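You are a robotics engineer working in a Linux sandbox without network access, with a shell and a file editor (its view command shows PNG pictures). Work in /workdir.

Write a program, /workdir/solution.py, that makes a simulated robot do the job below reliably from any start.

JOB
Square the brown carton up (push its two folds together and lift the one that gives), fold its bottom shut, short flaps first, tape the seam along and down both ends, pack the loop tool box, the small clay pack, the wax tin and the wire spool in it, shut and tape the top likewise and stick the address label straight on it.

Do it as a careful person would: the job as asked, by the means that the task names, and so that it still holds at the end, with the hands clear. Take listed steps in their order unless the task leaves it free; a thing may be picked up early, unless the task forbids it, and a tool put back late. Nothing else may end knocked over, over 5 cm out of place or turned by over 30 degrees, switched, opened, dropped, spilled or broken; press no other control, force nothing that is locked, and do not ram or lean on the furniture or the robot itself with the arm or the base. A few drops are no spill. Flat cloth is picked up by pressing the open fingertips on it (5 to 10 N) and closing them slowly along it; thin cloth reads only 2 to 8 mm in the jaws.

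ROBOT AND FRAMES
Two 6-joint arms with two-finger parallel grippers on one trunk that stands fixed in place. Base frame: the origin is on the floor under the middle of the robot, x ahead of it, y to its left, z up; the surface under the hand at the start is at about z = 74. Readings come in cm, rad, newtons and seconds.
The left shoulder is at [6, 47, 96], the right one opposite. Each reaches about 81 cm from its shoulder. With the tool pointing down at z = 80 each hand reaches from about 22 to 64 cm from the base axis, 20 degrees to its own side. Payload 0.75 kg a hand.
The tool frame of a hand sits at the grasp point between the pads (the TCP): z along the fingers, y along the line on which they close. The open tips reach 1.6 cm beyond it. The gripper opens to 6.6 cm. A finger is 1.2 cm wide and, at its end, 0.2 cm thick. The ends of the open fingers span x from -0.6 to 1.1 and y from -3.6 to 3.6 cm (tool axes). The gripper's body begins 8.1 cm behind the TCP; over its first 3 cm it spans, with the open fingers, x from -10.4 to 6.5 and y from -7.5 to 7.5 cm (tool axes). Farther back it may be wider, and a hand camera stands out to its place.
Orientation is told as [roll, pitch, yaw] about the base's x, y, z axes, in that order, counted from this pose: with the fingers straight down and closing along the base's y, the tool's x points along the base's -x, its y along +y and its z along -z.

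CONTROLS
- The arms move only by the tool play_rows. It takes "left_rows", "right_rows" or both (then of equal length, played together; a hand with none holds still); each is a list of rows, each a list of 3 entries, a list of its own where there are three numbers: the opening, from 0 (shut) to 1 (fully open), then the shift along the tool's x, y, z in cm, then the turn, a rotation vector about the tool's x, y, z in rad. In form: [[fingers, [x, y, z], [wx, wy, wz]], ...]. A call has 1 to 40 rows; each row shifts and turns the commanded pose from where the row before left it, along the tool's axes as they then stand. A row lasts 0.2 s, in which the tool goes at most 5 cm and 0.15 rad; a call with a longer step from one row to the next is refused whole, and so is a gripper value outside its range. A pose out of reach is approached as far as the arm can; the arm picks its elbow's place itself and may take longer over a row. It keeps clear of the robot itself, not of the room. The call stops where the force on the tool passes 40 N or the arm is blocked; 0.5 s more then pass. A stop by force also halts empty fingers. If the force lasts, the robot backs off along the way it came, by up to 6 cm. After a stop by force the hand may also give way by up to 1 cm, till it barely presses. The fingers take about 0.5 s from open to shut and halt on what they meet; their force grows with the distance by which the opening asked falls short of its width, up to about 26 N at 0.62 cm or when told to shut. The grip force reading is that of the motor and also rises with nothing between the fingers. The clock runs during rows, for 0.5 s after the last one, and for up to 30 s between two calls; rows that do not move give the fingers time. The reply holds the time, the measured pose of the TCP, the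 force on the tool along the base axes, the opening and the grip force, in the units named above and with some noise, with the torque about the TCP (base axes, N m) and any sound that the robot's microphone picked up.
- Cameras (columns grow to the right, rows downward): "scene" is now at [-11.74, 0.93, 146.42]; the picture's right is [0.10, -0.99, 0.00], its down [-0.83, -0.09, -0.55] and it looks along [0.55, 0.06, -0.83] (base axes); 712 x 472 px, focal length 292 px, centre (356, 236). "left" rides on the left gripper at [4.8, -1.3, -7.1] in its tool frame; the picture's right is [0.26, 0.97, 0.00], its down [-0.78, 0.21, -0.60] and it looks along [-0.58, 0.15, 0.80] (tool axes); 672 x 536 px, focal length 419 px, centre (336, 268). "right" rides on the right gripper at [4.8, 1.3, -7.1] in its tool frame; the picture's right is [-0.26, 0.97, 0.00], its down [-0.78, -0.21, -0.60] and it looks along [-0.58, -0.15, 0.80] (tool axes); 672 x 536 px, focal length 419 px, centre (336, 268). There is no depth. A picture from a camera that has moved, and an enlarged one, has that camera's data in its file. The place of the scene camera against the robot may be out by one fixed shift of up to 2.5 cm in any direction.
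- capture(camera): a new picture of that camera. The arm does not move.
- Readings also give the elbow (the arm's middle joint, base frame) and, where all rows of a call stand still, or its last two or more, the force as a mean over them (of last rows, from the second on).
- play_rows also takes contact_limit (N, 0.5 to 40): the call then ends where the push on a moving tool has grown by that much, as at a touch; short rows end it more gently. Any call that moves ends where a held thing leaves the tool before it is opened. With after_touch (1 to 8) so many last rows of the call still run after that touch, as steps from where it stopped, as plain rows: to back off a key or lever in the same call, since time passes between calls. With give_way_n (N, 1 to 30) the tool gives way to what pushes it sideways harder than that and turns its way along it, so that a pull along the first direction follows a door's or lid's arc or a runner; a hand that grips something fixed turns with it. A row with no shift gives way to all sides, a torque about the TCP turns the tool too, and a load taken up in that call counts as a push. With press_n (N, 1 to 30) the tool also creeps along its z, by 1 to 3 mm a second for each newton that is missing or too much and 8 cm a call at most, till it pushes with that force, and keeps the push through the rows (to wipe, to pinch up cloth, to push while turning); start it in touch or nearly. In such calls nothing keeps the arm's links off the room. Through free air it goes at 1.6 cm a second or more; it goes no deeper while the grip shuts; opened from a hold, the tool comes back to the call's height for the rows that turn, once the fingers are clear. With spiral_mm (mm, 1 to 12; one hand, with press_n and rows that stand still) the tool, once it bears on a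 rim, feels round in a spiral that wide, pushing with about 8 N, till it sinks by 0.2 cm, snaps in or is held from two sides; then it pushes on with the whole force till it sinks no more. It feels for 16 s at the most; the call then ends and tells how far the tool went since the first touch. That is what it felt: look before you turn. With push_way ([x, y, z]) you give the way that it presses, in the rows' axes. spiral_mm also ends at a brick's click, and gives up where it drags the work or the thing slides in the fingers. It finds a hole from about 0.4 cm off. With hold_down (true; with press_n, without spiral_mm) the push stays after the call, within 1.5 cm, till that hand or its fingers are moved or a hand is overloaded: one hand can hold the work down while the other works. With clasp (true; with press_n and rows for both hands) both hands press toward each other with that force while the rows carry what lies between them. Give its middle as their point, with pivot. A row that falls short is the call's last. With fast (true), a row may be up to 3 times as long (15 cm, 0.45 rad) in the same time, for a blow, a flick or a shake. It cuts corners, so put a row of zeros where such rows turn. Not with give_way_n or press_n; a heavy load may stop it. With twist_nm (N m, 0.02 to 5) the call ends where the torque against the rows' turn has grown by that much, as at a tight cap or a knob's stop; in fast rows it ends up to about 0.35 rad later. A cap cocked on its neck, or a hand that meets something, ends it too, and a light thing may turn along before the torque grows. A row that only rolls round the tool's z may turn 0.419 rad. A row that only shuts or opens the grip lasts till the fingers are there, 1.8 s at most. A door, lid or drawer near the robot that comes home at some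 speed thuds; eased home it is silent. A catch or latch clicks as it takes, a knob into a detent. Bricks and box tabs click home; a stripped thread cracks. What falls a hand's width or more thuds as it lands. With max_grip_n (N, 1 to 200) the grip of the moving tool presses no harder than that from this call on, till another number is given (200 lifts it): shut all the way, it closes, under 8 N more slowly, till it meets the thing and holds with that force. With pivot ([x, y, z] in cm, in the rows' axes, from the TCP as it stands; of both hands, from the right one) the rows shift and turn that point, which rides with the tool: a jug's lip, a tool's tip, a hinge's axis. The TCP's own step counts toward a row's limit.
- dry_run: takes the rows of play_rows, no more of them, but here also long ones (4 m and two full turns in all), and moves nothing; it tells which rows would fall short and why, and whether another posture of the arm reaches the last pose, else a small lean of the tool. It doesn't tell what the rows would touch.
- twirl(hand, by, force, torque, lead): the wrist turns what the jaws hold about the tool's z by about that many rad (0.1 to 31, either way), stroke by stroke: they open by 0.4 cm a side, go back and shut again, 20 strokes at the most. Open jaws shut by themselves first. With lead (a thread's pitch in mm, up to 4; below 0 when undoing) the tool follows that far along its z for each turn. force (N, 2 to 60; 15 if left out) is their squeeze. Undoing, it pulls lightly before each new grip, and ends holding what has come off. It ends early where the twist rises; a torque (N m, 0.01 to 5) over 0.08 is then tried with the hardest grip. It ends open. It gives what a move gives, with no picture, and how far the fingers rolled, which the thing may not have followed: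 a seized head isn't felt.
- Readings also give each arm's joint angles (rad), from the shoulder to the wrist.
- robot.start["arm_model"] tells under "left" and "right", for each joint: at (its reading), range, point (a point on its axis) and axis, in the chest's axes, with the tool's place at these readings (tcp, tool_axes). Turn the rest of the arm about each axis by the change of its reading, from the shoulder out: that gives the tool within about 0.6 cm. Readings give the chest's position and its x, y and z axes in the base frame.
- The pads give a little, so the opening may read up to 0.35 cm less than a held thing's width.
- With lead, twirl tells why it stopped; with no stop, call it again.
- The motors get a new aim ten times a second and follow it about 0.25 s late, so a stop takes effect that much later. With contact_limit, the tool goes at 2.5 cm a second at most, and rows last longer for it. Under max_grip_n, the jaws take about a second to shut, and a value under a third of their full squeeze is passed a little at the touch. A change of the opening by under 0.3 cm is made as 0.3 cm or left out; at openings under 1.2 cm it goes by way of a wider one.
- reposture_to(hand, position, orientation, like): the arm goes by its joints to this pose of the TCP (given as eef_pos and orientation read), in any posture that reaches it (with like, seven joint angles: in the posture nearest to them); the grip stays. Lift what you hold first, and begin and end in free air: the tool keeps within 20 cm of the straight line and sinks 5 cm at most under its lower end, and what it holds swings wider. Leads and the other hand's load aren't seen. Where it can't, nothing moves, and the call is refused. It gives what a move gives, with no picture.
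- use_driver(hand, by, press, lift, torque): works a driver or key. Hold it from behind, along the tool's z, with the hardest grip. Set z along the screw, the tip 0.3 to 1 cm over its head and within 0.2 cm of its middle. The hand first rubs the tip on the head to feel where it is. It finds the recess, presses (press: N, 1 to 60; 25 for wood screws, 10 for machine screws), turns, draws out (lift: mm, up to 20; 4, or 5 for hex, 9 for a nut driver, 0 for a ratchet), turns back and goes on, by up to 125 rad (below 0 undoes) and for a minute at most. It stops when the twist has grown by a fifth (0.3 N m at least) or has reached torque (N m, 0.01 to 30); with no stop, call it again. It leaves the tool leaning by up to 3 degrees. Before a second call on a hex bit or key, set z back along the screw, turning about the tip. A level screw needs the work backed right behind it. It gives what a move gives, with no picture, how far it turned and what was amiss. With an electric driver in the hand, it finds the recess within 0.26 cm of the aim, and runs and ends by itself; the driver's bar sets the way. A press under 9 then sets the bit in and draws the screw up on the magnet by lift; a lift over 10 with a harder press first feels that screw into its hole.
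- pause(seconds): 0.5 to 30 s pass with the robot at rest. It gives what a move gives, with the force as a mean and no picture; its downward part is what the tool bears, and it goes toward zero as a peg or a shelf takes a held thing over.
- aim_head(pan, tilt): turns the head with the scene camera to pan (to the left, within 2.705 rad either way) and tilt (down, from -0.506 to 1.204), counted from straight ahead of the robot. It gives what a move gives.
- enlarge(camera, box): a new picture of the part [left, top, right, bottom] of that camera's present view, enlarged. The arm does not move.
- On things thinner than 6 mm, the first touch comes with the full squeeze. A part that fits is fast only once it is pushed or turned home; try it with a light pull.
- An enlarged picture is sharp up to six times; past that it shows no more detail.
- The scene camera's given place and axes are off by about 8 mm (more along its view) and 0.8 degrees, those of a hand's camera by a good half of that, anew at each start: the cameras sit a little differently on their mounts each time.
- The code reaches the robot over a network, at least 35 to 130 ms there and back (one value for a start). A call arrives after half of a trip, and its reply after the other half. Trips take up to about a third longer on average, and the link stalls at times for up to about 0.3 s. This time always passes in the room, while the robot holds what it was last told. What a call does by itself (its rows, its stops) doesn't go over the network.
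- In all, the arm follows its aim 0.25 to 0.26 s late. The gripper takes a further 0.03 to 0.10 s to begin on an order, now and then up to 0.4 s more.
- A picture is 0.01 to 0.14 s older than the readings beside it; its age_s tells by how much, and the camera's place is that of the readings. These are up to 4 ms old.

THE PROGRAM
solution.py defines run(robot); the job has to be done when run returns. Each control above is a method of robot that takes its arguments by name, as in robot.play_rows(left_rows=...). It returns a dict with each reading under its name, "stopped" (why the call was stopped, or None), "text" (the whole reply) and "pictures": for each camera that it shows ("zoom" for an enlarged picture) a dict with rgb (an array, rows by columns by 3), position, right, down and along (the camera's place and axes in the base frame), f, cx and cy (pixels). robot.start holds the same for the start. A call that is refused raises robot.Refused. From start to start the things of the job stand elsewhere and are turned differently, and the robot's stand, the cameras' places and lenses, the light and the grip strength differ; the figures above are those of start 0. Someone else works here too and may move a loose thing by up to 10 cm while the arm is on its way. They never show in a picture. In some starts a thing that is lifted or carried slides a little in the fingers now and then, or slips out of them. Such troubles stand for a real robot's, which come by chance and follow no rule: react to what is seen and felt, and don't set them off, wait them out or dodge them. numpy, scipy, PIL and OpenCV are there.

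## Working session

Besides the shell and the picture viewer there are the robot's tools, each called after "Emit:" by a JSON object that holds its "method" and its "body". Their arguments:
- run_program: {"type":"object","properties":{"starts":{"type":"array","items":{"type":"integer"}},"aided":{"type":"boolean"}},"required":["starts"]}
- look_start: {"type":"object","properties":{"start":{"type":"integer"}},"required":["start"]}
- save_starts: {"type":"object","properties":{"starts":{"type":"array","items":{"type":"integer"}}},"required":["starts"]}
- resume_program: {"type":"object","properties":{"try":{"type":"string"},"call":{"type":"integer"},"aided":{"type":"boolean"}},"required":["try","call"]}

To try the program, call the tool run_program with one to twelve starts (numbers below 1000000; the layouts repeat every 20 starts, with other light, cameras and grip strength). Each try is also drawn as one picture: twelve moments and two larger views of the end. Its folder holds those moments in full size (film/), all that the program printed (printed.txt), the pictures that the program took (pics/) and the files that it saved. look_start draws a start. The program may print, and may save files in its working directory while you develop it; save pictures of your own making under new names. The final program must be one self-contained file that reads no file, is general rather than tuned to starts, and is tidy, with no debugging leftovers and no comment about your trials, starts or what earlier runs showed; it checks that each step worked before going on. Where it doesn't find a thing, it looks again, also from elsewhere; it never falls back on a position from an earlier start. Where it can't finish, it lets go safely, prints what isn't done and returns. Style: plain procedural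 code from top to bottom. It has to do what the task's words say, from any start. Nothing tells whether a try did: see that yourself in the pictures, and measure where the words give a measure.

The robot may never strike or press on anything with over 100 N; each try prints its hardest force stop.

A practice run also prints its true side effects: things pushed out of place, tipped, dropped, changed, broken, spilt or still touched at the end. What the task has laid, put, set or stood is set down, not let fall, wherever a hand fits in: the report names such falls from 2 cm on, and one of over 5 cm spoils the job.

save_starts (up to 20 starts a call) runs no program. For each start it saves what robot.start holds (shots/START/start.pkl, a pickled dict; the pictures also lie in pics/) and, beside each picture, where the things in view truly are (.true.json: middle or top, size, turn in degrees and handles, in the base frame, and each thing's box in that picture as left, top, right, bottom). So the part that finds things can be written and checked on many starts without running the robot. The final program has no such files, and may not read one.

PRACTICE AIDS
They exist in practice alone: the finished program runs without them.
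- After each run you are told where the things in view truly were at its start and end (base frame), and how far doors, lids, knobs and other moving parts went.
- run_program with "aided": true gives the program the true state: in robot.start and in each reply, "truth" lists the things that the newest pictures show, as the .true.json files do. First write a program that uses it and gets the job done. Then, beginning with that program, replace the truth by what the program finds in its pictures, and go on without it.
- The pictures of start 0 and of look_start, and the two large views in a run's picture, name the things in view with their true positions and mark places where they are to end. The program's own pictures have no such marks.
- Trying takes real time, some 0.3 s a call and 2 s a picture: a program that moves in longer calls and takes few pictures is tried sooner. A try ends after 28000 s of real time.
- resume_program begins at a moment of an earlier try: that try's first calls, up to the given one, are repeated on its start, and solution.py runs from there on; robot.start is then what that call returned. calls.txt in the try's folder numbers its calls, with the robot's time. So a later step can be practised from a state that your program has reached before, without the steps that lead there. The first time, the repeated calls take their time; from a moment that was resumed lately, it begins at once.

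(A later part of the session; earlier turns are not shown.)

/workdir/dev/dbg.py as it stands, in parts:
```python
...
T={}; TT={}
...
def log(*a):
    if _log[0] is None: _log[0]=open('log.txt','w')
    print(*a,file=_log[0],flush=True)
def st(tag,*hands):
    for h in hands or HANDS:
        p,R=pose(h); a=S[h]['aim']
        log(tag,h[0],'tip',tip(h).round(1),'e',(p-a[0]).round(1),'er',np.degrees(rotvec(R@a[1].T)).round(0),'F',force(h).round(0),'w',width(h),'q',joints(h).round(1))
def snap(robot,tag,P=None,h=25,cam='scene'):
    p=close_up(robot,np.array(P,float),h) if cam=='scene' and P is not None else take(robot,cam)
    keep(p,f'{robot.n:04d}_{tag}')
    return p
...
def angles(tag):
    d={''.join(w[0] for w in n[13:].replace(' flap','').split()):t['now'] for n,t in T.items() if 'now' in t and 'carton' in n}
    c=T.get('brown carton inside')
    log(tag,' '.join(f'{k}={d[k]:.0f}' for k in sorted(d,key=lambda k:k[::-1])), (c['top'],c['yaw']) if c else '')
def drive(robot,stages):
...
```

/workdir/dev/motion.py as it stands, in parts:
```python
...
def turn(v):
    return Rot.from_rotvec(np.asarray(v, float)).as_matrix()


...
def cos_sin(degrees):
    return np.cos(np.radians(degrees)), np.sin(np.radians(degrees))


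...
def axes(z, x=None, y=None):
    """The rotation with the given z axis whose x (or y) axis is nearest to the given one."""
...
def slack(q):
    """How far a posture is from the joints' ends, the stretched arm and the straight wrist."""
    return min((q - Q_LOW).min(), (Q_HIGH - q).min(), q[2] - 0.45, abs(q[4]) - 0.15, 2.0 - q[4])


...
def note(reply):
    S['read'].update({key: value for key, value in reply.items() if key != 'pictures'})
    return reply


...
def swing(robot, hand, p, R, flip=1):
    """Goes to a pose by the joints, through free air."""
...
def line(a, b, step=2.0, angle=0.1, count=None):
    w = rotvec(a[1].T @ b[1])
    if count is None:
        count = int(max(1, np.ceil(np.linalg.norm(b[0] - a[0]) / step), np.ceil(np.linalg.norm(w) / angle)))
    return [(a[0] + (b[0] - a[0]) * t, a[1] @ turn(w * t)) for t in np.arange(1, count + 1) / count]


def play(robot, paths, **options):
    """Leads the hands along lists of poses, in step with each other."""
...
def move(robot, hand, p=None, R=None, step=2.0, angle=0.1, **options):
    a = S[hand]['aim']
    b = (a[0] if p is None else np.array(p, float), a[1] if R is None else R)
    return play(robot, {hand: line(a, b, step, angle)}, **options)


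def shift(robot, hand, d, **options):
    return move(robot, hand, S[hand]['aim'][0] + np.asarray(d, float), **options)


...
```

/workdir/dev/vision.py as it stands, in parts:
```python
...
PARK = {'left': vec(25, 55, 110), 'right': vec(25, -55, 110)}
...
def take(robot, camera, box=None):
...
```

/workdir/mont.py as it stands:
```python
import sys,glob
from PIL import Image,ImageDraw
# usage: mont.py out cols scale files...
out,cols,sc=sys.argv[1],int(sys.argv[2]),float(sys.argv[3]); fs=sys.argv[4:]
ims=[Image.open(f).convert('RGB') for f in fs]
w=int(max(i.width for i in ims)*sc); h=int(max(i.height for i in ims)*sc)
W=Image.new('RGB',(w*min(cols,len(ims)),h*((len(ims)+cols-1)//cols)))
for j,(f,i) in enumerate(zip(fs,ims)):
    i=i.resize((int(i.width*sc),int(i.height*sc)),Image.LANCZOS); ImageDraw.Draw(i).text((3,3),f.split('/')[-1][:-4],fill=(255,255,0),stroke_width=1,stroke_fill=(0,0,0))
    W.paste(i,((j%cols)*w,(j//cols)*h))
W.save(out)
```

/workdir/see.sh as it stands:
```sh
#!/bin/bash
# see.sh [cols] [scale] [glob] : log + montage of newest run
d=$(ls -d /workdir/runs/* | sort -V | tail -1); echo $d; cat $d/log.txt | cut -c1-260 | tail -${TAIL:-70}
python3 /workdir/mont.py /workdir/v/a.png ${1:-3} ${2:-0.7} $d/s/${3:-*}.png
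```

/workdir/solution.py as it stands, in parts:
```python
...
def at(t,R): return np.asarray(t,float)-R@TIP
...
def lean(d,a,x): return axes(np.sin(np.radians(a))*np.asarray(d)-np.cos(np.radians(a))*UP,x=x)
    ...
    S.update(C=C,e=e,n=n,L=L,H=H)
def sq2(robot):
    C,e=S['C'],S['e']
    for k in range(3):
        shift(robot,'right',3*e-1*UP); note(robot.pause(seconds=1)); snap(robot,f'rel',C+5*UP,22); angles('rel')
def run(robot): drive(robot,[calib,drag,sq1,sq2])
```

Emit:
{"method": "resume_program", "body": {"try": "016_start6", "call": 77, "aided": true}}

```text
start 6: the program ran to its end; ended at 140 s after 35 calls; force stops 0; side effects: kit carton right is still touched; kit carton left is still touched; picture: runs/022_start6/film.png
truly, at the start (base frame, cm): brown carton middle [43.0, -10.7, 74.2], turned -80.0 degrees; loop tool box middle [42.2, 18.3, 75.2], turned 100.0 degrees; brown carton inside top [38.9, -11.4, 81.8], turned -80.0 degrees; small clay pack middle [31.9, 14.1, 75.6], turned -54.0 degrees; wax tin middle [39.5, 36.2, 75.3], turned -137.0 degrees; wire spool middle [30.4, 30.6, 75.7], turned 36.0 degrees; address label middle [55.0, 20.1, 81.5], turned -83.0 degrees; brown carton left bottom flap middle [34.3, -8.7, 74.8], turned to 0.0 degrees (shut 90.0, open 0.0); lid middle [41.0, 47.5, 84.6], turned -90.0 degrees; brown carton front bottom flap middle [34.5, -12.2, 74.2], turned to 0.0 degrees (shut 90.0, open 0.0); brown carton left wall middle [42.4, -7.2, 74.8], turned to 2.0 degrees (shut 90.0, open 0.0); brown carton left top flap middle [50.5, -5.8, 74.8], turned to 0.0 degrees (shut 90.0, open 0.0); brown carton front top flap middle [51.5, -9.2, 74.2], turned to 0.0 degrees (shut 90.0, open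 0.0); shellac tub middle [41.0, 47.5, 79.4], turned -90.0 degrees; brown carton back bottom flap middle [37.1, -27.0, 75.1], turned to 0.0 degrees (shut 90.0, open 0.0); brown carton back wall middle [45.6, -25.5, 75.1], turned to 178.0 degrees (shut 90.0, open 0.0)
truly, at the end (base frame, cm): brown carton middle [36.6, -5.3, 74.4], turned -81.0 degrees; loop tool box middle [42.2, 18.3, 75.2], turned 100.0 degrees; small clay pack middle [31.9, 14.1, 75.6], turned -54.0 degrees; wax tin middle [39.5, 36.2, 75.3], turned -137.0 degrees; wire spool middle [30.4, 30.6, 75.7], turned 36.0 degrees; address label middle [55.0, 20.1, 81.5], turned -83.0 degrees; brown carton left wall middle [35.4, 2.5, 81.6], turned to 64.8 degrees (shut 90.0, open 0.0); brown carton right wall middle [38.7, -19.6, 81.0], turned to 64.8 degrees (shut 90.0, open 0.0); brown carton left top flap middle [43.5, 3.7, 81.6], turned to 0.0 degrees (shut 90.0, open 0.0); brown carton left bottom flap middle [27.2, 1.2, 81.6], turned to 0.0 degrees (shut 90.0, open 0.0); brown carton right top flap middle [46.9, -18.4, 81.0], turned to 0.3 degrees (shut 90.0, open 0.0); brown carton back wall middle [37.5, -11.8, 88.2], turned to 115.2 degrees (shut 90.0, open 0.0); brown carton right bottom flap middle [30.6, -20.8, 81.0], turned to 0.0 degrees (shut 90.0, open 0.0); brown carton back top flap middle [46.1, -10.6, 88.2], turned to 0.0 degrees (shut 90.0, open 0.0); brown carton back bottom flap middle [29.0, -13.1, 88.2], turned to 0.0 degrees (shut 90.0, open 0.0); brown carton front top flap middle [45.1, -4.0, 74.4], turned to 0.6 degrees (shut 90.0, open 0.0)
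truly, parts that move: brown carton left bottom flap turns from 90 (shut) to 0 (open) degrees: 0 at the start, 0 to 0 on the way, 0 at the end; brown carton front bottom flap turns from 90 (shut) to 0 (open) degrees: 0 at the start, 0 to 0 on the way, -0 at the end; brown carton left wall turns from 90 (shut) to 0 (open) degrees: 2 at the start, 2 to 101.8 on the way, 64.8 at the end; brown carton left top flap turns from 90 (shut) to 0 (open) degrees: 0 at the start, 0 to 0 on the way, 0 at the end; brown carton front top flap turns from 90 (shut) to 0 (open) degrees: 0 at the start, 0 to 0.6 on the way, 0.6 at the end; brown carton back bottom flap turns from 90 (shut) to 0 (open) degrees: 0 at the start, 0 to 0 on the way, 0 at the end; brown carton back wall turns from 90 (shut) to 0 (open) degrees: 178 at the start, 78.2 to 178 on the way, 115.2 at the end; brown carton back top flap turns from 90 (shut) to 0 (open) degrees: 0 at the start, 0 to 0 on the way, 0 at the end
```

```bash
cd /workdir && ./see.sh 4 0.55
```

```text
/workdir/runs/022_start6
10 l tip [35.5  6.  74.3] e [0.1 0.3 0.4] er [ 0. -0. -0.] F [-7. 16. 15.] w 5.0 q [0.9 0.7 1.7 0.4 0.5 2.3]
10 r tip [ 41.3 -32.1  75.3] e [ 0.6 -3.5 -0.7] er [-3.  1. -1.] F [  3. -27.  -3.] w 4.96 q [ 0.4  0.5  2.   0.   0.7 -1.4]
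10 bb=0 lb=0 rb=0 bt=0 lt=0 bw=173 lw=7 rw=7 ([32.3, -6.4, 81.9], -82.0)
25 l tip [35.5  6.1 74.3] e [0.2 0.4 0.4] er [ 0. -0. -0.] F [-6. 13. 10.] w 5.0 q [0.9 0.7 1.7 0.4 0.5 2.3]
25 r tip [ 41.2 -31.   79.5] e [ 0.4 -2.3 -0.3] er [-2. -0. -1.] F [  1. -19.   2.] w 4.98 q [ 0.4  0.4  1.9  0.   0.8 -1.3]
25 bb=0 lb=0 rb=0 bt=0 lt=0 bw=157 lw=23 rw=23 ([32.2, -6.4, 81.9], -82.0)
50 l tip [35.5  6.4 74.5] e [0.1 0.4 0.3] er [-0. -1. -0.] F [-1.  5.  1.] w 5.0 q [0.8 0.6 1.9 1.6 0.4 1. ]
50 r tip [ 40.8 -26.9  84.6] e [ 0.5 -1.3  0.3] er [-2. -1. -1.] F [  1. -11.   4.] w 5.02 q [ 0.5  0.3  1.9  0.   1.  -1.2]
50 bb=0 lb=0 rb=0 bt=0 ft=1 lt=0 bw=132 lw=48 rw=48 ([32.3, -6.1, 82.1], -82.0)
70 l tip [35.5  6.6 74.4] e [0.2 0.6 0.2] er [-0. -0.  0.] F [-0.  3. -0.] w 5.0 q [0.8 0.6 2.  1.6 0.4 1. ]
70 r tip [ 40.4 -22.3  87.3] e [ 0.7 -1.   0.7] er [-1. -1. -0.] F [ -7. -12.  13.] w 5.0 q [ 0.6  0.3  1.7  0.   1.  -1.1]
70 bb=0 lb=0 rb=0 bt=0 lt=0 rt=0 bw=110 lw=70 rw=70 ([32.4, -6.0, 82.1], -82.0)
80 l tip [35.5  6.6 74.4] e [0.2 0.5 0.2] er [-0. -0.  0.] F [0. 6. 2.] w 5.0 q [0.8 0.6 2.  1.6 0.4 1. ]
80 r tip [ 40.  -19.7  88.2] e [ 0.7 -0.8  0.9] er [-0. -2. -0.] F [-3. -7. 12.] w 4.98 q [ 0.7  0.3  1.7  0.   1.1 -1.1]
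80 bb=0 lb=0 rb=0 bt=0 lt=0 rt=0 bw=98 lw=82 rw=82 ([32.4, -6.1, 82.2], -82.0)
90 l tip [35.5  6.6 74.4] e [0.2 0.5 0.2] er [-0. -0.  0.] F [-0.  5.  3.] w 5.0 q [0.8 0.6 2.  1.6 0.4 1. ]
90 r tip [ 39.4 -16.5  88.4] e [ 0.6 -0.2  0.9] er [ 0. -1. -0.] F [-1. -6.  8.] w 4.96 q [ 0.7  0.4  1.6  0.   1.1 -1. ]
90 bb=0 lb=0 rb=0 bt=0 lt=0 rt=0 bw=86 lw=94 rw=94 ([32.4, -6.1, 82.2], -82.0)
100 l tip [35.5  6.7 74.4] e [0.2 0.6 0.2] er [-0.  0.  1.] F [-2.  8.  3.] w 5.0 q [0.8 0.6 2.  1.6 0.4 1. ]
100 r tip [ 39.2 -14.5  88.3] e [ 0.8 -0.8  1. ] er [-0. -1. -0.] F [ -7. -13.  12.] w 5.0 q [ 0.8  0.4  1.5  0.   1.1 -1. ]
100 bb=0 lb=0 rb=0 bt=0 lt=0 rt=0 bw=78 lw=102 rw=102 ([32.4, -6.2, 82.2], -82.0)
== done sq1 call 103 t 131.3
rel bb=0 lb=0 rb=0 bt=0 lt=0 rt=0 bw=85 lw=95 rw=95 ([32.4, -6.2, 82.1], -82.0)
rel bb=0 lb=0 rb=0 bt=0 lt=0 rt=0 bw=98 lw=82 rw=82 ([32.4, -6.1, 82.1], -82.0)
rel bb=0 lb=0 rb=0 bt=0 ft=1 lt=0 bw=115 lw=65 rw=65 ([32.4, -6.1, 82.1], -81.0)
== done sq2 call 112 t 139.8
```

View /workdir/v/a.png

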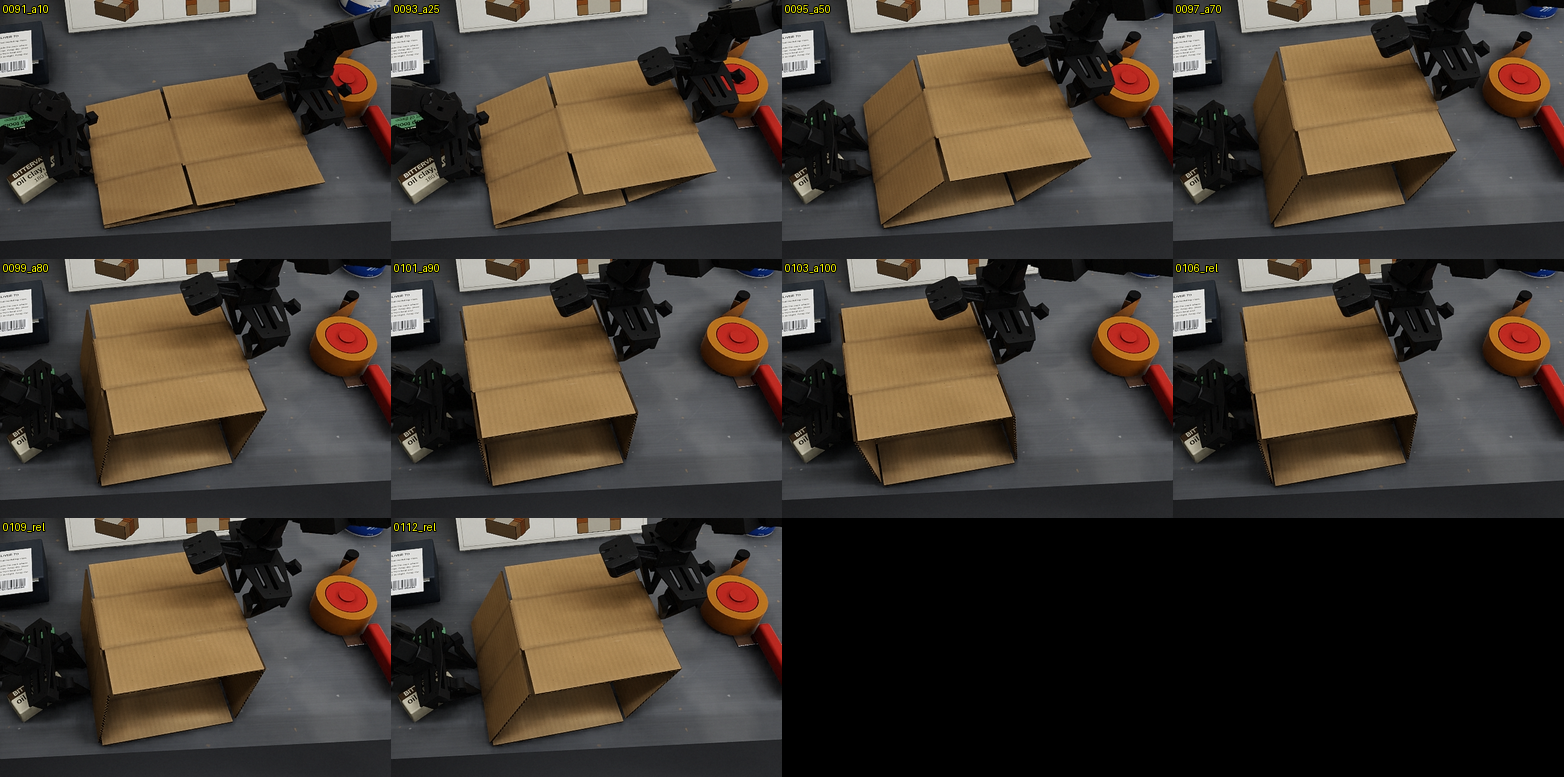

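```bash
cd /workdir && echo "022_start6 sq1" > resume.txt && python3 - <<'EOF'
s=open('solution.py').read()
s=s[:s.index('def sq2')]+'''def sq2(robot):
    C,e,H,L=S['C'],S['e'],S['H'],S['L']; RR=lean(-e,4,e)
    def arc(a,d=0,dz=-1.2): c,s=cos_sin(a); return at(H+(15*c+.6-d)*e+(15*s+dz)*UP,RR),RR
    for a in (85,70,55,45,35,25,15):
        play(robot,{'right':line(S['right']['aim'],arc(a,-.3,-1.0),step=1)}); note(robot.pause(seconds=1)); take(robot,'scene'); angles(a); st('')
    snap(robot,f'rel',C+5*UP,22)
def run(robot): drive(robot,[calib,drag,sq1,sq2])
'''
open('solution.py','w').write(s)
EOF
```

```text
(no output)
```

Emit:
{"method": "resume_program", "body": {"try": "022_start6", "call": 103, "aided": true}}

```text
start 6: the program ran to its end; ended at 153 s after 22 calls; force stops 0; side effects: kit carton is still touched; kit carton left is still touched; picture: runs/023_start6/film.png
truly, at the start (base frame, cm): brown carton middle [43.0, -10.7, 74.2], turned -80.0 degrees; loop tool box middle [42.2, 18.3, 75.2], turned 100.0 degrees; brown carton inside top [38.9, -11.4, 81.8], turned -80.0 degrees; small clay pack middle [31.9, 14.1, 75.6], turned -54.0 degrees; wax tin middle [39.5, 36.2, 75.3], turned -137.0 degrees; wire spool middle [30.4, 30.6, 75.7], turned 36.0 degrees; address label middle [55.0, 20.1, 81.5], turned -83.0 degrees; brown carton left bottom flap middle [34.3, -8.7, 74.8], turned to 0.0 degrees (shut 90.0, open 0.0); lid middle [41.0, 47.5, 84.6], turned -90.0 degrees; brown carton front bottom flap middle [34.5, -12.2, 74.2], turned to 0.0 degrees (shut 90.0, open 0.0); brown carton left wall middle [42.4, -7.2, 74.8], turned to 2.0 degrees (shut 90.0, open 0.0); brown carton left top flap middle [50.5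, -5.8, 74.8], turned to 0.0 degrees (shut 90.0, open 0.0); brown carton front top flap middle [51.5, -9.2, 74.2], turned to 0.0 degrees (shut 90.0, open 0.0); shellac tub middle [41.0, 47.5, 79.4], turned -90.0 degrees; brown carton back bottom flap middle [37.1, -27.0, 75.1], turned to 0.0 degrees (shut 90.0, open 0.0); brown carton back wall middle [45.6, -25.5, 75.1], turned to 178.0 degrees (shut 90.0, open 0.0)
truly, at the end (base frame, cm): brown carton middle [36.1, -5.5, 74.4], turned -82.0 degrees; loop tool box middle [42.2, 18.3, 75.2], turned 100.0 degrees; brown carton inside top [32.0, -6.2, 82.1], turned -82.0 degrees; small clay pack middle [31.9, 14.1, 75.6], turned -54.0 degrees; wax tin middle [39.5, 36.2, 75.3], turned -137.0 degrees; wire spool middle [30.4, 30.6, 75.7], turned 36.0 degrees; address label middle [55.0, 20.1, 81.5], turned -83.0 degrees; brown carton left wall middle [35.5, -0.9, 78.6], turned to 30.5 degrees (shut 90.0, open 0.0); brown carton right wall middle [38.6, -22.9, 77.9], turned to 30.5 degrees (shut 90.0, open 0.0); brown carton left top flap middle [43.6, 0.2, 78.6], turned to 0.0 degrees (shut 90.0, open 0.0); brown carton right top flap middle [46.8, -21.7, 77.9], turned to 0.3 degrees (shut 90.0, open 0.0); brown carton left bottom flap middle [27.3, -2.1, 78.6], turned to 0.0 degrees (shut 90.0, open 0.0); brown carton right bottom flap middle [30.4, -24.1, 77.9], turned to 0.0 degrees (shut 90.0, open 0.0); red tape gun middle [43.4, -43.3, 76.9], turned 5.0 degrees; brown carton back wall middle [38.0, -18.4, 82.1], turned to 149.5 degrees (shut 90.0, open 0.0); brown carton front top flap middle [44.7, -4.2, 74.4], turned to 0.6 degrees (shut 90.0, open 0.0)
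truly, parts that move: brown carton left bottom flap turns from 90 (shut) to 0 (open) degrees: 0 at the start, 0 to 0 on the way, 0 at the end; brown carton front bottom flap turns from 90 (shut) to 0 (open) degrees: 0 at the start, 0 to 0.4 on the way, 0.4 at the end; brown carton left wall turns from 90 (shut) to 0 (open) degrees: 2 at the start, 2 to 101.8 on the way, 30.5 at the end; brown carton left top flap turns from 90 (shut) to 0 (open) degrees: 0 at the start, 0 to 0 on the way, 0 at the end; brown carton front top flap turns from 90 (shut) to 0 (open) degrees: 0 at the start, 0 to 0.6 on the way, 0.6 at the end; brown carton back bottom flap turns from 90 (shut) to 0 (open) degrees: 0 at the start, 0 to 0 on the way, 0 at the end; brown carton back wall turns from 90 (shut) to 0 (open) degrees: 178 at the start, 78.2 to 178 on the way, 149.5 at the end; brown carton back top flap turns from 90 (shut) to 0 (open) degrees: 0 at the start, 0 to 0 on the way, 0 at the end
```

```bash
cd /workdir && ./see.sh 4 0.55 | cut -c1-110
```

```text
/workdir/runs/023_start6
85 bb=0 fb=0 lb=0 rb=0 bt=0 lt=0 rt=0 bw=95 lw=85 rw=85 
 l tip [35.5  6.6 74.5] e [0.2 0.6 0.3] er [-0.  0.  0.] F [-1.  5.  2.] w 5.0 q [0.8 0.6 2.  1.6 0.4 1. ]
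 r tip [ 39.6 -18.6  88.3] e [ 0.5 -0.3  0.3] er [-0. -1. -0.] F [7. 3. 6.] w 4.98 q [ 0.7  0.3  1.7  0.1  1.1
70 bb=0 fb=0 lb=0 rb=0 bt=0 lt=0 rt=0 bw=110 lw=70 rw=70 
 l tip [35.4  6.5 74.5] e [0.1 0.5 0.2] er [-0. -0.  0.] F [-1.  3.  2.] w 5.02 q [0.8 0.6 2.  1.6 0.4 1. ]
 r tip [ 40.  -22.5  87.3] e [ 0.2 -0.4  0.2] er [-0. -0. -1.] F [7. 2. 2.] w 5.02 q [ 0.6  0.3  1.8  0.1  1.1
55 bb=0 fb=0 lb=0 rb=0 bt=0 lt=0 rt=0 bw=126 lw=54 rw=54 
 l tip [35.4  6.4 74.5] e [0.1 0.4 0.3] er [-0. -0.  0.] F [-1.  4.  1.] w 5.0 q [0.8 0.6 1.9 1.6 0.4 1. ]
 r tip [ 40.3 -26.   85.3] e [ 0.  -0.5 -0. ] er [-0. -0. -0.] F [ 6.  2. -0.] w 5.02 q [ 0.5  0.3  1.8  0.1  
45 bb=0 lb=0 rb=0 bt=0 lt=0 rt=0 bw=136 lw=44 rw=44 ([32.0, -6.1, 82.0], -82.0)
 l tip [35.3  6.4 74.5] e [0.  0.3 0.3] er [-0. -0. -0.] F [-0.  2.  0.] w 5.0 q [0.8 0.6 1.9 1.6 0.4 1. ]
 r tip [ 40.4 -27.9  83.6] e [-0.2 -0.3 -0. ] er [-0. -0. -0.] F [1. 0. 3.] w 5.02 q [ 0.5  0.3  1.9  0.1  0.9
35 bb=0 lb=0 rb=0 bt=0 lt=0 rt=0 bw=146 lw=34 rw=34 ([32.0, -6.1, 82.0], -82.0)
 l tip [35.3  6.4 74.5] e [0.  0.3 0.3] er [-0. -0. -0.] F [-1.  1.  1.] w 5.0 q [0.8 0.6 1.9 1.6 0.4 1. ]
 r tip [ 40.6 -29.5  81.5] e [-0.2 -0.3 -0.1] er [-0.  0.  0.] F [0. 0. 3.] w 5.02 q [ 0.4  0.3  1.9  0.1  0.9
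25 lb=0 rb=0 bt=0 lt=0 rt=0 bw=150 lw=30 rw=30 ([32.0, -6.2, 82.0], -82.0)
 l tip [35.3  6.4 74.5] e [0.  0.3 0.3] er [-0. -0. -0.] F [-0.  1. -1.] w 5.0 q [0.8 0.6 1.9 1.6 0.4 1. ]
 r tip [ 41.  -30.7  79.3] e [-0.1 -0.2  0. ] er [-0.  0. -0.] F [1. 1. 2.] w 5.0 q [ 0.4  0.4  2.   0.1  0.8 
15 fb=0 lb=0 rb=0 lt=0 rt=0 bw=150 lw=30 rw=30 ([32.0, -6.2, 82.1], -82.0)
 l tip [35.3  6.3 74.5] e [0.  0.3 0.3] er [-0. -0. -0.] F [-0.  1. -1.] w 5.0 q [0.8 0.6 1.9 1.6 0.4 1. ]
 r tip [ 41.1 -31.6  76.8] e [-0.1 -0.2 -0.1] er [-0.  0.  0.] F [1. 0. 3.] w 5.0 q [ 0.4  0.4  2.   0.1  0.7 
== done sq2 call 125 t 153.1
```

```bash
cd /workdir
python3 - <<'EOF'
s=open('solution.py').read()
s=s[:s.index('def sq2')]+'''def sq2(robot):
    C,e,H,L=S['C'],S['e'],S['H'],S['L']
    def arc(a,t,d=0,dz=0):
        R=lean(-e,t,e); c,s=cos_sin(a); return H+(15*c-d)*e+(15*s+.6+dz)*UP-R@vec(-.4,0,.3),R
    play(robot,{'right':line(S['right']['aim'],arc(103,-22,0,-1.3),step=.5,angle=.06)}); snap(robot,'t',C+5*UP,25); angles('tilt'); st('')
    move(robot,'left',S['left']['aim'][0]-5*e+7*UP); shift(robot,'left',-8*e+12*UP); snap(robot,'t',C+5*UP,25); angles('off'); st('','right')
    for a0,a1 in ((103,125),(125,145),(145,160)):
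        play(robot,{'right':[arc(a,np.interp(a,[103,130],[-22,-15]),0,np.interp(a,[103,130],[-1.3,0])) for a in np.linspace(a0,a1,7)[1:]]}); snap(robot,'o',C+5*UP,25); angles(a1); st('','right')
    for a0,a1 in ((160,130),(130,110),(110,95),(95,80),(80,65),(65,50)):
        play(robot,{'right':[arc(a,np.interp(a,[103,130],[-22,-15]),-.3,0) for a in np.linspace(a0,a1,7)[1:]]}); snap(robot,'b',C+5*UP,25); angles(a1); st('','right')
def run(robot): drive(robot,[calib,drag,sq1,sq2])
'''
open('solution.py','w').write(s)
EOF
```

```text
(no output)
```

Emit:
{"method": "resume_program", "body": {"try": "022_start6", "call": 103, "aided": true}}

```text
start 6: the program ran to its end; ended at 156 s after 23 calls; force stops 0; side effects: none; picture: runs/024_start6/film.png
truly, at the start (base frame, cm): brown carton middle [43.0, -10.7, 74.2], turned -80.0 degrees; loop tool box middle [42.2, 18.3, 75.2], turned 100.0 degrees; brown carton inside top [38.9, -11.4, 81.8], turned -80.0 degrees; small clay pack middle [31.9, 14.1, 75.6], turned -54.0 degrees; wax tin middle [39.5, 36.2, 75.3], turned -137.0 degrees; wire spool middle [30.4, 30.6, 75.7], turned 36.0 degrees; address label middle [55.0, 20.1, 81.5], turned -83.0 degrees; brown carton left bottom flap middle [34.3, -8.7, 74.8], turned to 0.0 degrees (shut 90.0, open 0.0); lid middle [41.0, 47.5, 84.6], turned -90.0 degrees; brown carton front bottom flap middle [34.5, -12.2, 74.2], turned to 0.0 degrees (shut 90.0, open 0.0); brown carton left wall middle [42.4, -7.2, 74.8], turned to 2.0 degrees (shut 90.0, open 0.0); brown carton left top flap middle [50.5, -5.8, 74.8], turned to 0.0 degrees (shut 90.0, open 0.0); brown carton front top flap middle [51.5, -9.2, 74.2], turned to 0.0 degrees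 (shut 90.0, open 0.0); shellac tub middle [41.0, 47.5, 79.4], turned -90.0 degrees; brown carton back bottom flap middle [37.1, -27.0, 75.1], turned to 0.0 degrees (shut 90.0, open 0.0); brown carton back wall middle [45.6, -25.5, 75.1], turned to 178.0 degrees (shut 90.0, open 0.0)
truly, at the end (base frame, cm): brown carton middle [34.4, 4.8, 74.2], turned -81.0 degrees; loop tool box middle [41.6, 25.3, 75.2], turned 97.0 degrees; small clay pack middle [30.7, 23.0, 75.6], turned -53.0 degrees; wax tin middle [39.5, 36.2, 75.3], turned -137.0 degrees; wire spool middle [30.4, 30.6, 75.7], turned 36.0 degrees; address label middle [55.0, 20.1, 81.5], turned -83.0 degrees; brown carton left wall middle [32.8, 15.1, 81.9], turned to 84.1 degrees (shut 90.0, open 0.0); brown carton left top flap middle [41.0, 16.2, 81.8], turned to 1.0 degrees (shut 90.0, open 0.0); brown carton left bottom flap middle [24.7, 13.8, 81.9], turned to 0.0 degrees (shut 90.0, open 0.0); brown carton back wall middle [34.6, 3.3, 89.5], turned to 95.9 degrees (shut 90.0, open 0.0); brown carton back top flap middle [43.1, 4.5, 89.5], turned to 0.0 degrees (shut 90.0, open 0.0); brown carton back bottom flap middle [26.1, 2.0, 89.5], turned to 0.0 degrees (shut 90.0, open 0.0); red tape gun middle [43.4, -43.3, 76.9], turned 5.0 degrees; brown carton right wall middle [36.1, -7.1, 81.8], turned to 84.1 degrees (shut 90.0, open 0.0); brown carton right top flap middle [44.3, -5.8, 81.8], turned to 0.3 degrees (shut 90.0, open 0.0); brown carton right bottom flap middle [28.0, -8.3, 81.8], turned to 0.0 degrees (shut 90.0, open 0.0)
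truly, parts that move: brown carton left bottom flap turns from 90 (shut) to 0 (open) degrees: 0 at the start, 0 to 0 on the way, 0 at the end; brown carton front bottom flap turns from 90 (shut) to 0 (open) degrees: 0 at the start, 0 to 1.1 on the way, 1.1 at the end; brown carton left wall turns from 90 (shut) to 0 (open) degrees: 2 at the start, 2 to 135 on the way, 84.1 at the end; brown carton left top flap turns from 90 (shut) to 0 (open) degrees: 0 at the start, 0 to 1 on the way, 1 at the end; brown carton front top flap turns from 90 (shut) to 0 (open) degrees: 0 at the start, 0 to 0.6 on the way, 0.6 at the end; brown carton back bottom flap turns from 90 (shut) to 0 (open) degrees: 0 at the start, 0 to 0 on the way, 0 at the end; brown carton back wall turns from 90 (shut) to 0 (open) degrees: 178 at the start, 45 to 178 on the way, 95.9 at the end; brown carton right wall turns from 90 (shut) to 0 (open) degrees: 101.8 at the start, 84.1 to 135 on the way, 84.1 at the end
```

```bash
cd /workdir && ./see.sh 4 0.5 | cut -c1-100
```

```text
/workdir/runs/024_start6
tilt bb=0 lb=0 rb=0 bt=0 ft=1 lt=0 rt=0 bw=77 lw=103 rw=103 
 l tip [35.6  6.7 74.5] e [0.3 0.6 0.3] er [-0.  0.  1.] F [-2. 10.  3.] w 4.96 q [0.8 0.6 2.  1.6 0
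 r tip [ 39.3 -14.7  88.6] e [ 0.8 -0.8  1.6] er [-0. -1.  0.] F [ -6. -14.  17.] w 5.05 q [ 0.9  0.
off bb=0 lb=0 rb=0 bt=0 ft=1 lt=0 rt=0 bw=76 lw=104 rw=104 
 r tip [ 39.  -14.   88.5] e [ 0.5 -0.1  1.6] er [ 0. -2.  0.] F [ 1. -1. 13.] w 4.96 q [ 0.9  0.6  
125 bb=0 fb=1 rb=0 bt=0 ft=1 lt=0 rt=0 bw=54 lw=126 rw=126 
 r tip [37.8 -9.1 85.9] e [ 0.1 -0.4  0.2] er [-1. -0. -0.] F [-5. -8.  1.] w 5.0 q [ 1.   0.8  1.1 
145 bb=0 fb=1 rb=0 bt=0 ft=1 rt=0 bw=45 lw=135 rw=135 ([31.2, -2.0, 82.0], -82.0)
 r tip [37.3 -5.4 82.4] e [ 0.2 -0.4  0.2] er [-1. -1. -0.] F [ -5. -11.   1.] w 5.0 q [ 1.   0.9  0
160 bb=0 fb=1 rb=0 bt=0 ft=1 lt=1 rt=0 bw=53 lw=127 rw=127 
 r tip [37.  -3.6 79. ] e [ 0.3 -0.4  0.3] er [-1. -0. -1.] F [ -6. -11.   2.] w 5.0 q [ 1.   1.   0
130 bb=0 lb=0 rb=0 bt=0 ft=1 lt=1 rt=0 bw=82 lw=98 rw=98 
 r tip [37.8 -8.1 84.7] e [ 0.3 -0.2 -0.4] er [-1. -0. -0.] F [ 7. 10. -0.] w 5.0 q [ 1.   0.8  1.  
110 bb=0 lb=0 rb=0 bt=0 ft=1 lt=1 rt=0 bw=96 lw=84 rw=84 
 r tip [ 38.3 -12.7  87.5] e [ 0.1 -0.2 -0.3] er [-1. -0. -0.] F [ 6.  8. -1.] w 5.0 q [ 0.9  0.7  1
95 bb=0 lb=0 rb=0 bt=0 ft=1 lt=1 rt=0 bw=96 lw=84 rw=84 
 r tip [ 38.9 -16.4  88.5] e [ 0.1 -0.1 -0.2] er [-1. -0.  0.] F [ 6.  7. -1.] w 5.0 q [ 0.9  0.6  1
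80 bb=0 lb=0 rb=0 bt=0 ft=1 lt=1 rt=0 bw=96 lw=84 rw=84 
 r tip [ 39.4 -20.2  88.3] e [ 0.  -0.1 -0.2] er [-1. -0.  0.] F [6. 6. 0.] w 5.0 q [ 0.8  0.5  1.4 
65 bb=0 lb=0 rb=0 bt=0 lt=1 rt=0 bw=96 lw=84 rw=84 
 r tip [ 39.9 -23.9  87. ] e [-0.1 -0.1 -0.3] er [-1.  0.  0.] F [ 5.  6. -1.] w 5.0 q [ 0.8  0.5  1
50 bb=0 lb=0 rb=0 bt=0 lt=1 rt=0 bw=96 lw=84 rw=84 
 r tip [ 40.4 -27.3  85. ] e [-0.2 -0.2 -0.2] er [-1.  0.  0.] F [ 6.  4. -2.] w 5.0 q [ 0.7  0.4  1
== done sq2 call 126 t 155.5
```

View /workdir/v/a.png

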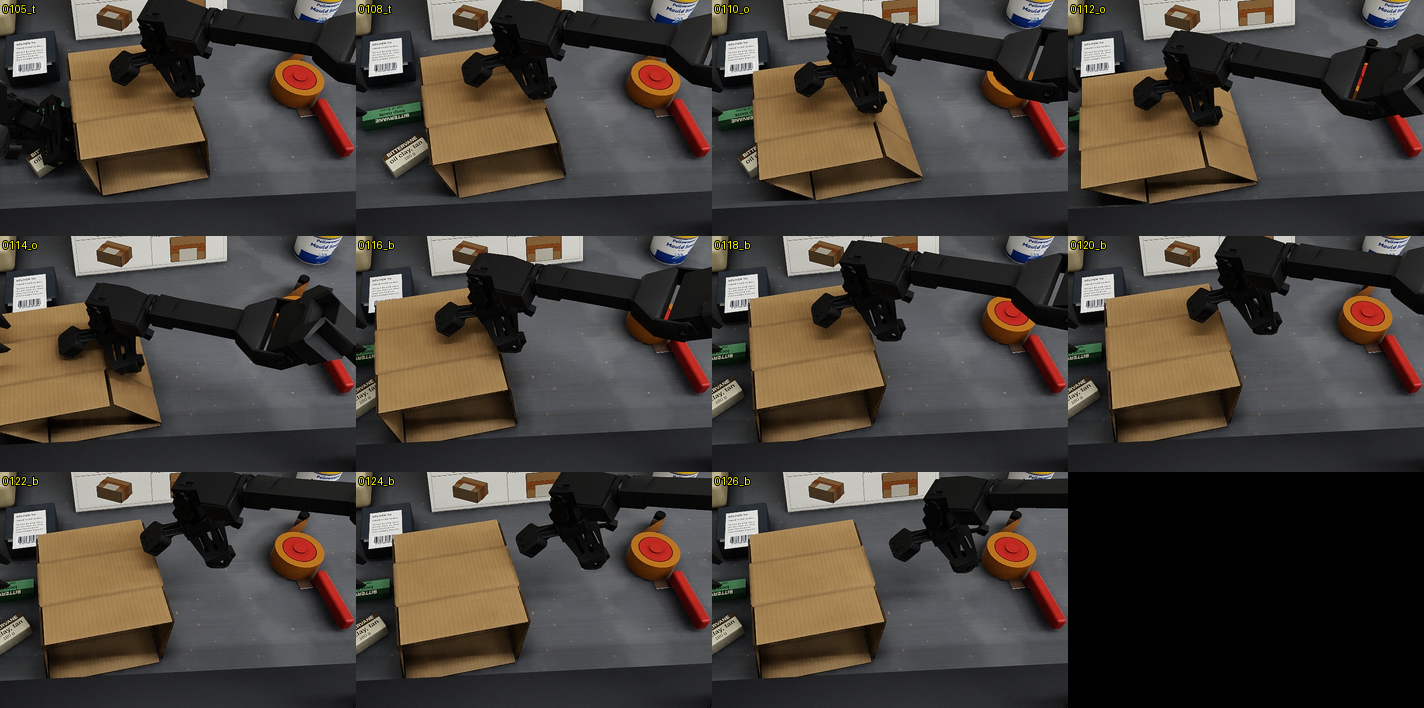

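```bash
cd /workdir
cat > solution.py <<'EOF'
import sys; sys.path.insert(0,'/workdir/dev')
from dbg import *
def at(t,R): return np.asarray(t,float)-R@TIP
def lean(d,a,x): return axes(np.sin(np.radians(a))*np.asarray(d)-np.cos(np.radians(a))*UP,x=x)
G=vec(1.0,.3,0)
def calib(robot): pass
def drag(robot): pass
def sq1(robot): pass
def sq2(robot):
    C,e,H,L=S['C'],S['e'],S['H'],S['L']
    def arc(a,t,d=0,dz=0):
        R=lean(-e,t,e); c,s=cos_sin(a); return H+(15*c-d)*e+(15*s+.6+dz)*UP-R@vec(-.4,0,.3),R
    play(robot,{'right':line(S['right']['aim'],arc(103,-22,0,-1.0),step=.5,angle=.06)})
    move(robot,'left',S['left']['aim'][0]-5*e+7*UP); shift(robot,'left',-8*e+14*UP)
    play(robot,{'right':[arc(a,-22,0,np.interp(a,[103,135],[-1.0,-.6])) for a in np.linspace(103,135,9)[1:]]}); take(robot,'scene'); angles(135); st('','right')
    play(robot,{'right':[arc(a,-22,-.3,0) for a in np.linspace(135,70,14)[1:]]})
    shift(robot,'right',3*e+12*UP); swing(robot,'right',PARK['right'],DOWN); snap(robot,'b',C+5*UP,25); angles('rest')
    for n in T:
        if 'carton' in n: log(n,{k:v for k,v in T[n].items() if k in('centre','axis','pivot','yaw','tilt')})
def stand(robot):
    t=T['brown carton back bottom flap']; e=S['e']; n=S['n']
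    P=np.array(t['centre'])+G-1.2*n
    R0=axes(rz(-35)@n,y=UP)
    log([ (ik('left',P,R,f).round(2),slack(ik('left',P,R,f))) for R in (R0,R0@rz(180)) for f in (1,-1)])
    Ra=turn(-e*np.pi/2); yaw=0-np.degrees(np.arctan2(e[1],e[0]))
    for R in (R0,R0@rz(180)):
        for s in np.linspace(0,1,5):
            Q=rz(yaw*s)@turn(-e*np.pi/2*s); p=P+(vec(36,3,96.2)-P)*s+8*np.sin(np.pi*s)*UP; log(s,(Q@R)[:,2],ik('left',p,Q@R))
def run(robot): drive(robot,[calib,drag,sq1,sq2,stand])
EOF
```

```text
(no output)
```

Emit:
{"method": "resume_program", "body": {"try": "022_start6", "call": 103, "aided": true}}

```text
start 6: the program ran to its end; ended at 148 s after 9 calls; force stops 0; side effects: none; picture: runs/025_start6/film.png
truly, at the start (base frame, cm): brown carton middle [43.0, -10.7, 74.2], turned -80.0 degrees; loop tool box middle [42.2, 18.3, 75.2], turned 100.0 degrees; brown carton inside top [38.9, -11.4, 81.8], turned -80.0 degrees; small clay pack middle [31.9, 14.1, 75.6], turned -54.0 degrees; wax tin middle [39.5, 36.2, 75.3], turned -137.0 degrees; wire spool middle [30.4, 30.6, 75.7], turned 36.0 degrees; address label middle [55.0, 20.1, 81.5], turned -83.0 degrees; brown carton left bottom flap middle [34.3, -8.7, 74.8], turned to 0.0 degrees (shut 90.0, open 0.0); lid middle [41.0, 47.5, 84.6], turned -90.0 degrees; brown carton front bottom flap middle [34.5, -12.2, 74.2], turned to 0.0 degrees (shut 90.0, open 0.0); brown carton left wall middle [42.4, -7.2, 74.8], turned to 2.0 degrees (shut 90.0, open 0.0); brown carton left top flap middle [50.5, -5.8, 74.8], turned to 0.0 degrees (shut 90.0, open 0.0); brown carton front top flap middle [51.5, -9.2, 74.2], turned to 0.0 degrees (shut 90.0, open 0.0); shellac tub middle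 [41.0, 47.5, 79.4], turned -90.0 degrees; brown carton back bottom flap middle [37.1, -27.0, 75.1], turned to 0.0 degrees (shut 90.0, open 0.0); brown carton back wall middle [45.6, -25.5, 75.1], turned to 178.0 degrees (shut 90.0, open 0.0)
truly, at the end (base frame, cm): brown carton middle [35.8, -3.4, 74.2], turned -81.0 degrees; loop tool box middle [42.2, 18.3, 75.2], turned 100.0 degrees; small clay pack middle [31.9, 14.3, 75.6], turned -54.0 degrees; wax tin middle [39.5, 36.2, 75.3], turned -137.0 degrees; wire spool middle [30.4, 30.6, 75.7], turned 36.0 degrees; address label middle [55.0, 20.1, 81.5], turned -83.0 degrees; brown carton left wall middle [34.4, 5.7, 81.7], turned to 74.9 degrees (shut 90.0, open 0.0); brown carton left top flap middle [42.6, 7.0, 81.7], turned to 0.0 degrees (shut 90.0, open 0.0); brown carton left bottom flap middle [26.3, 4.4, 81.7], turned to 0.0 degrees (shut 90.0, open 0.0); brown carton back wall middle [36.4, -7.3, 89.0], turned to 105.1 degrees (shut 90.0, open 0.0); brown carton back top flap middle [45.0, -5.9, 89.0], turned to 0.0 degrees (shut 90.0, open 0.0); brown carton back bottom flap middle [27.9, -8.6, 89.0], turned to 0.0 degrees (shut 90.0, open 0.0); lid middle [41.0, 47.5, 84.6], turned -90.0 degrees; label feeder middle [57.6, 20.4, 77.7], turned -83.0 degrees; lid middle [41.0, -67.0, 84.6], turned -90.0 degrees; brown carton front top flap middle [44.4, -2.1, 74.2], turned to 0.6 degrees (shut 90.0, open 0.0)
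truly, parts that move: brown carton left bottom flap turns from 90 (shut) to 0 (open) degrees: 0 at the start, 0 to 0 on the way, 0 at the end; brown carton front bottom flap turns from 90 (shut) to 0 (open) degrees: 0 at the start, 0 to 1.1 on the way, 1.1 at the end; brown carton left wall turns from 90 (shut) to 0 (open) degrees: 2 at the start, 2 to 134.5 on the way, 74.9 at the end; brown carton left top flap turns from 90 (shut) to 0 (open) degrees: 0 at the start, 0 to 0 on the way, 0 at the end; brown carton front top flap turns from 90 (shut) to 0 (open) degrees: 0 at the start, 0 to 0.6 on the way, 0.6 at the end; brown carton back bottom flap turns from 90 (shut) to 0 (open) degrees: 0 at the start, 0 to 0 on the way, 0 at the end; brown carton back wall turns from 90 (shut) to 0 (open) degrees: 178 at the start, 45.5 to 178 on the way, 105.1 at the end; brown carton right wall turns from 90 (shut) to 0 (open) degrees: 101.8 at the start, 74.9 to 134.5 on the way, 74.9 at the end
```

```bash
cd /workdir && ./see.sh 4 0.5 | cut -c1-200
```

```text
/workdir/runs/025_start6
135 bb=0 fb=1 rb=0 bt=0 ft=1 rt=0 bw=46 lw=134 rw=134 ([31.7, -5.1, 81.9], -82.0)
 r tip [37.5 -7.2 83.9] e [ 0.1 -0.5  0.2] er [-0. -0. -0.] F [ -6. -11.   1.] w 5.0 q [ 1.   0.9  0.9 -0.3  1.7 -0.7]
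rest bb=0 lb=0 bt=0 lt=0 bw=105 lw=75 ([31.7, -4.1, 81.8], -81.0)
brown carton {'centre': [35.8, -3.4, 74.2], 'yaw': -81.0, 'tilt': 0}
brown carton inside {'yaw': -81.0}
brown carton left wall {'centre': [34.4, 5.7, 81.7], 'axis': [-0.99, -0.15, 0.0], 'pivot': [34.7, 3.6, 88.9]}
brown carton left top flap {'centre': [42.6, 7.0, 81.7], 'axis': [-0.04, 0.26, -0.97], 'pivot': [38.8, 6.4, 81.7]}
brown carton left bottom flap {'centre': [26.3, 4.4, 81.7], 'axis': [0.04, -0.26, 0.97], 'pivot': [30.0, 5.0, 81.7]}
brown carton back wall {'centre': [36.4, -7.3, 89.0], 'axis': [-0.99, -0.15, 0.0], 'pivot': [38.1, -18.1, 88.8]}
brown carton back top flap {'centre': [45.0, -5.9, 89.0], 'axis': [-0.15, 0.99, 0.0], 'pivot': [41.2, -6.5, 89.0]}
brown carton back bottom flap {'centre': [27.9, -8.6, 89.0], 'axis': [0.15, -0.99, 0.0], 'pivot': [31.7, -8.0, 89.0]}
== done sq2 call 112 t 147.7
[(array([ 1.49,  0.86,  1.54, -1.98,  1.22,  0.9 ]), np.float64(0.3649207906245776)), (array([ 1.49,  0.86,  1.54,  1.16, -1.22, -2.24]), np.float64(0.3649207906245776)), (array([ 1.49,  0.86,  1.54, 
0.0 [ 0.9  -0.44  0.  ] [ 1.49  0.86  1.54 -1.98  1.22  0.9 ]
0.25 [ 0.94 -0.13 -0.31] [ 1.47  0.67  1.36 -1.37  1.23  0.61]
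0.5 [ 0.81  0.07 -0.58] [ 1.38  0.62  1.11 -0.97  1.4   0.59]
0.75 [ 0.65  0.1  -0.76] [ 1.27  0.57  1.1  -0.72  1.4   0.89]
1.0 [ 0.57  0.   -0.82] [ 1.17  0.46  1.37 -0.62  1.13  1.39]
0.0 [ 0.9  -0.44  0.  ] [ 1.49  0.86  1.54 -1.98  1.22 -2.24]
0.25 [ 0.94 -0.13 -0.31] [ 1.47  0.67  1.36 -1.37  1.23 -2.53]
0.5 [ 0.81  0.07 -0.58] [ 1.38  0.62  1.11 -0.97  1.4  -2.55]
0.75 [ 0.65  0.1  -0.76] [ 1.27  0.57  1.1  -0.72  1.4  -2.25]
1.0 [ 0.57  0.   -0.82] [ 1.17  0.46  1.37 -0.62  1.13 -1.75]
== done stand call 112 t 147.7
```

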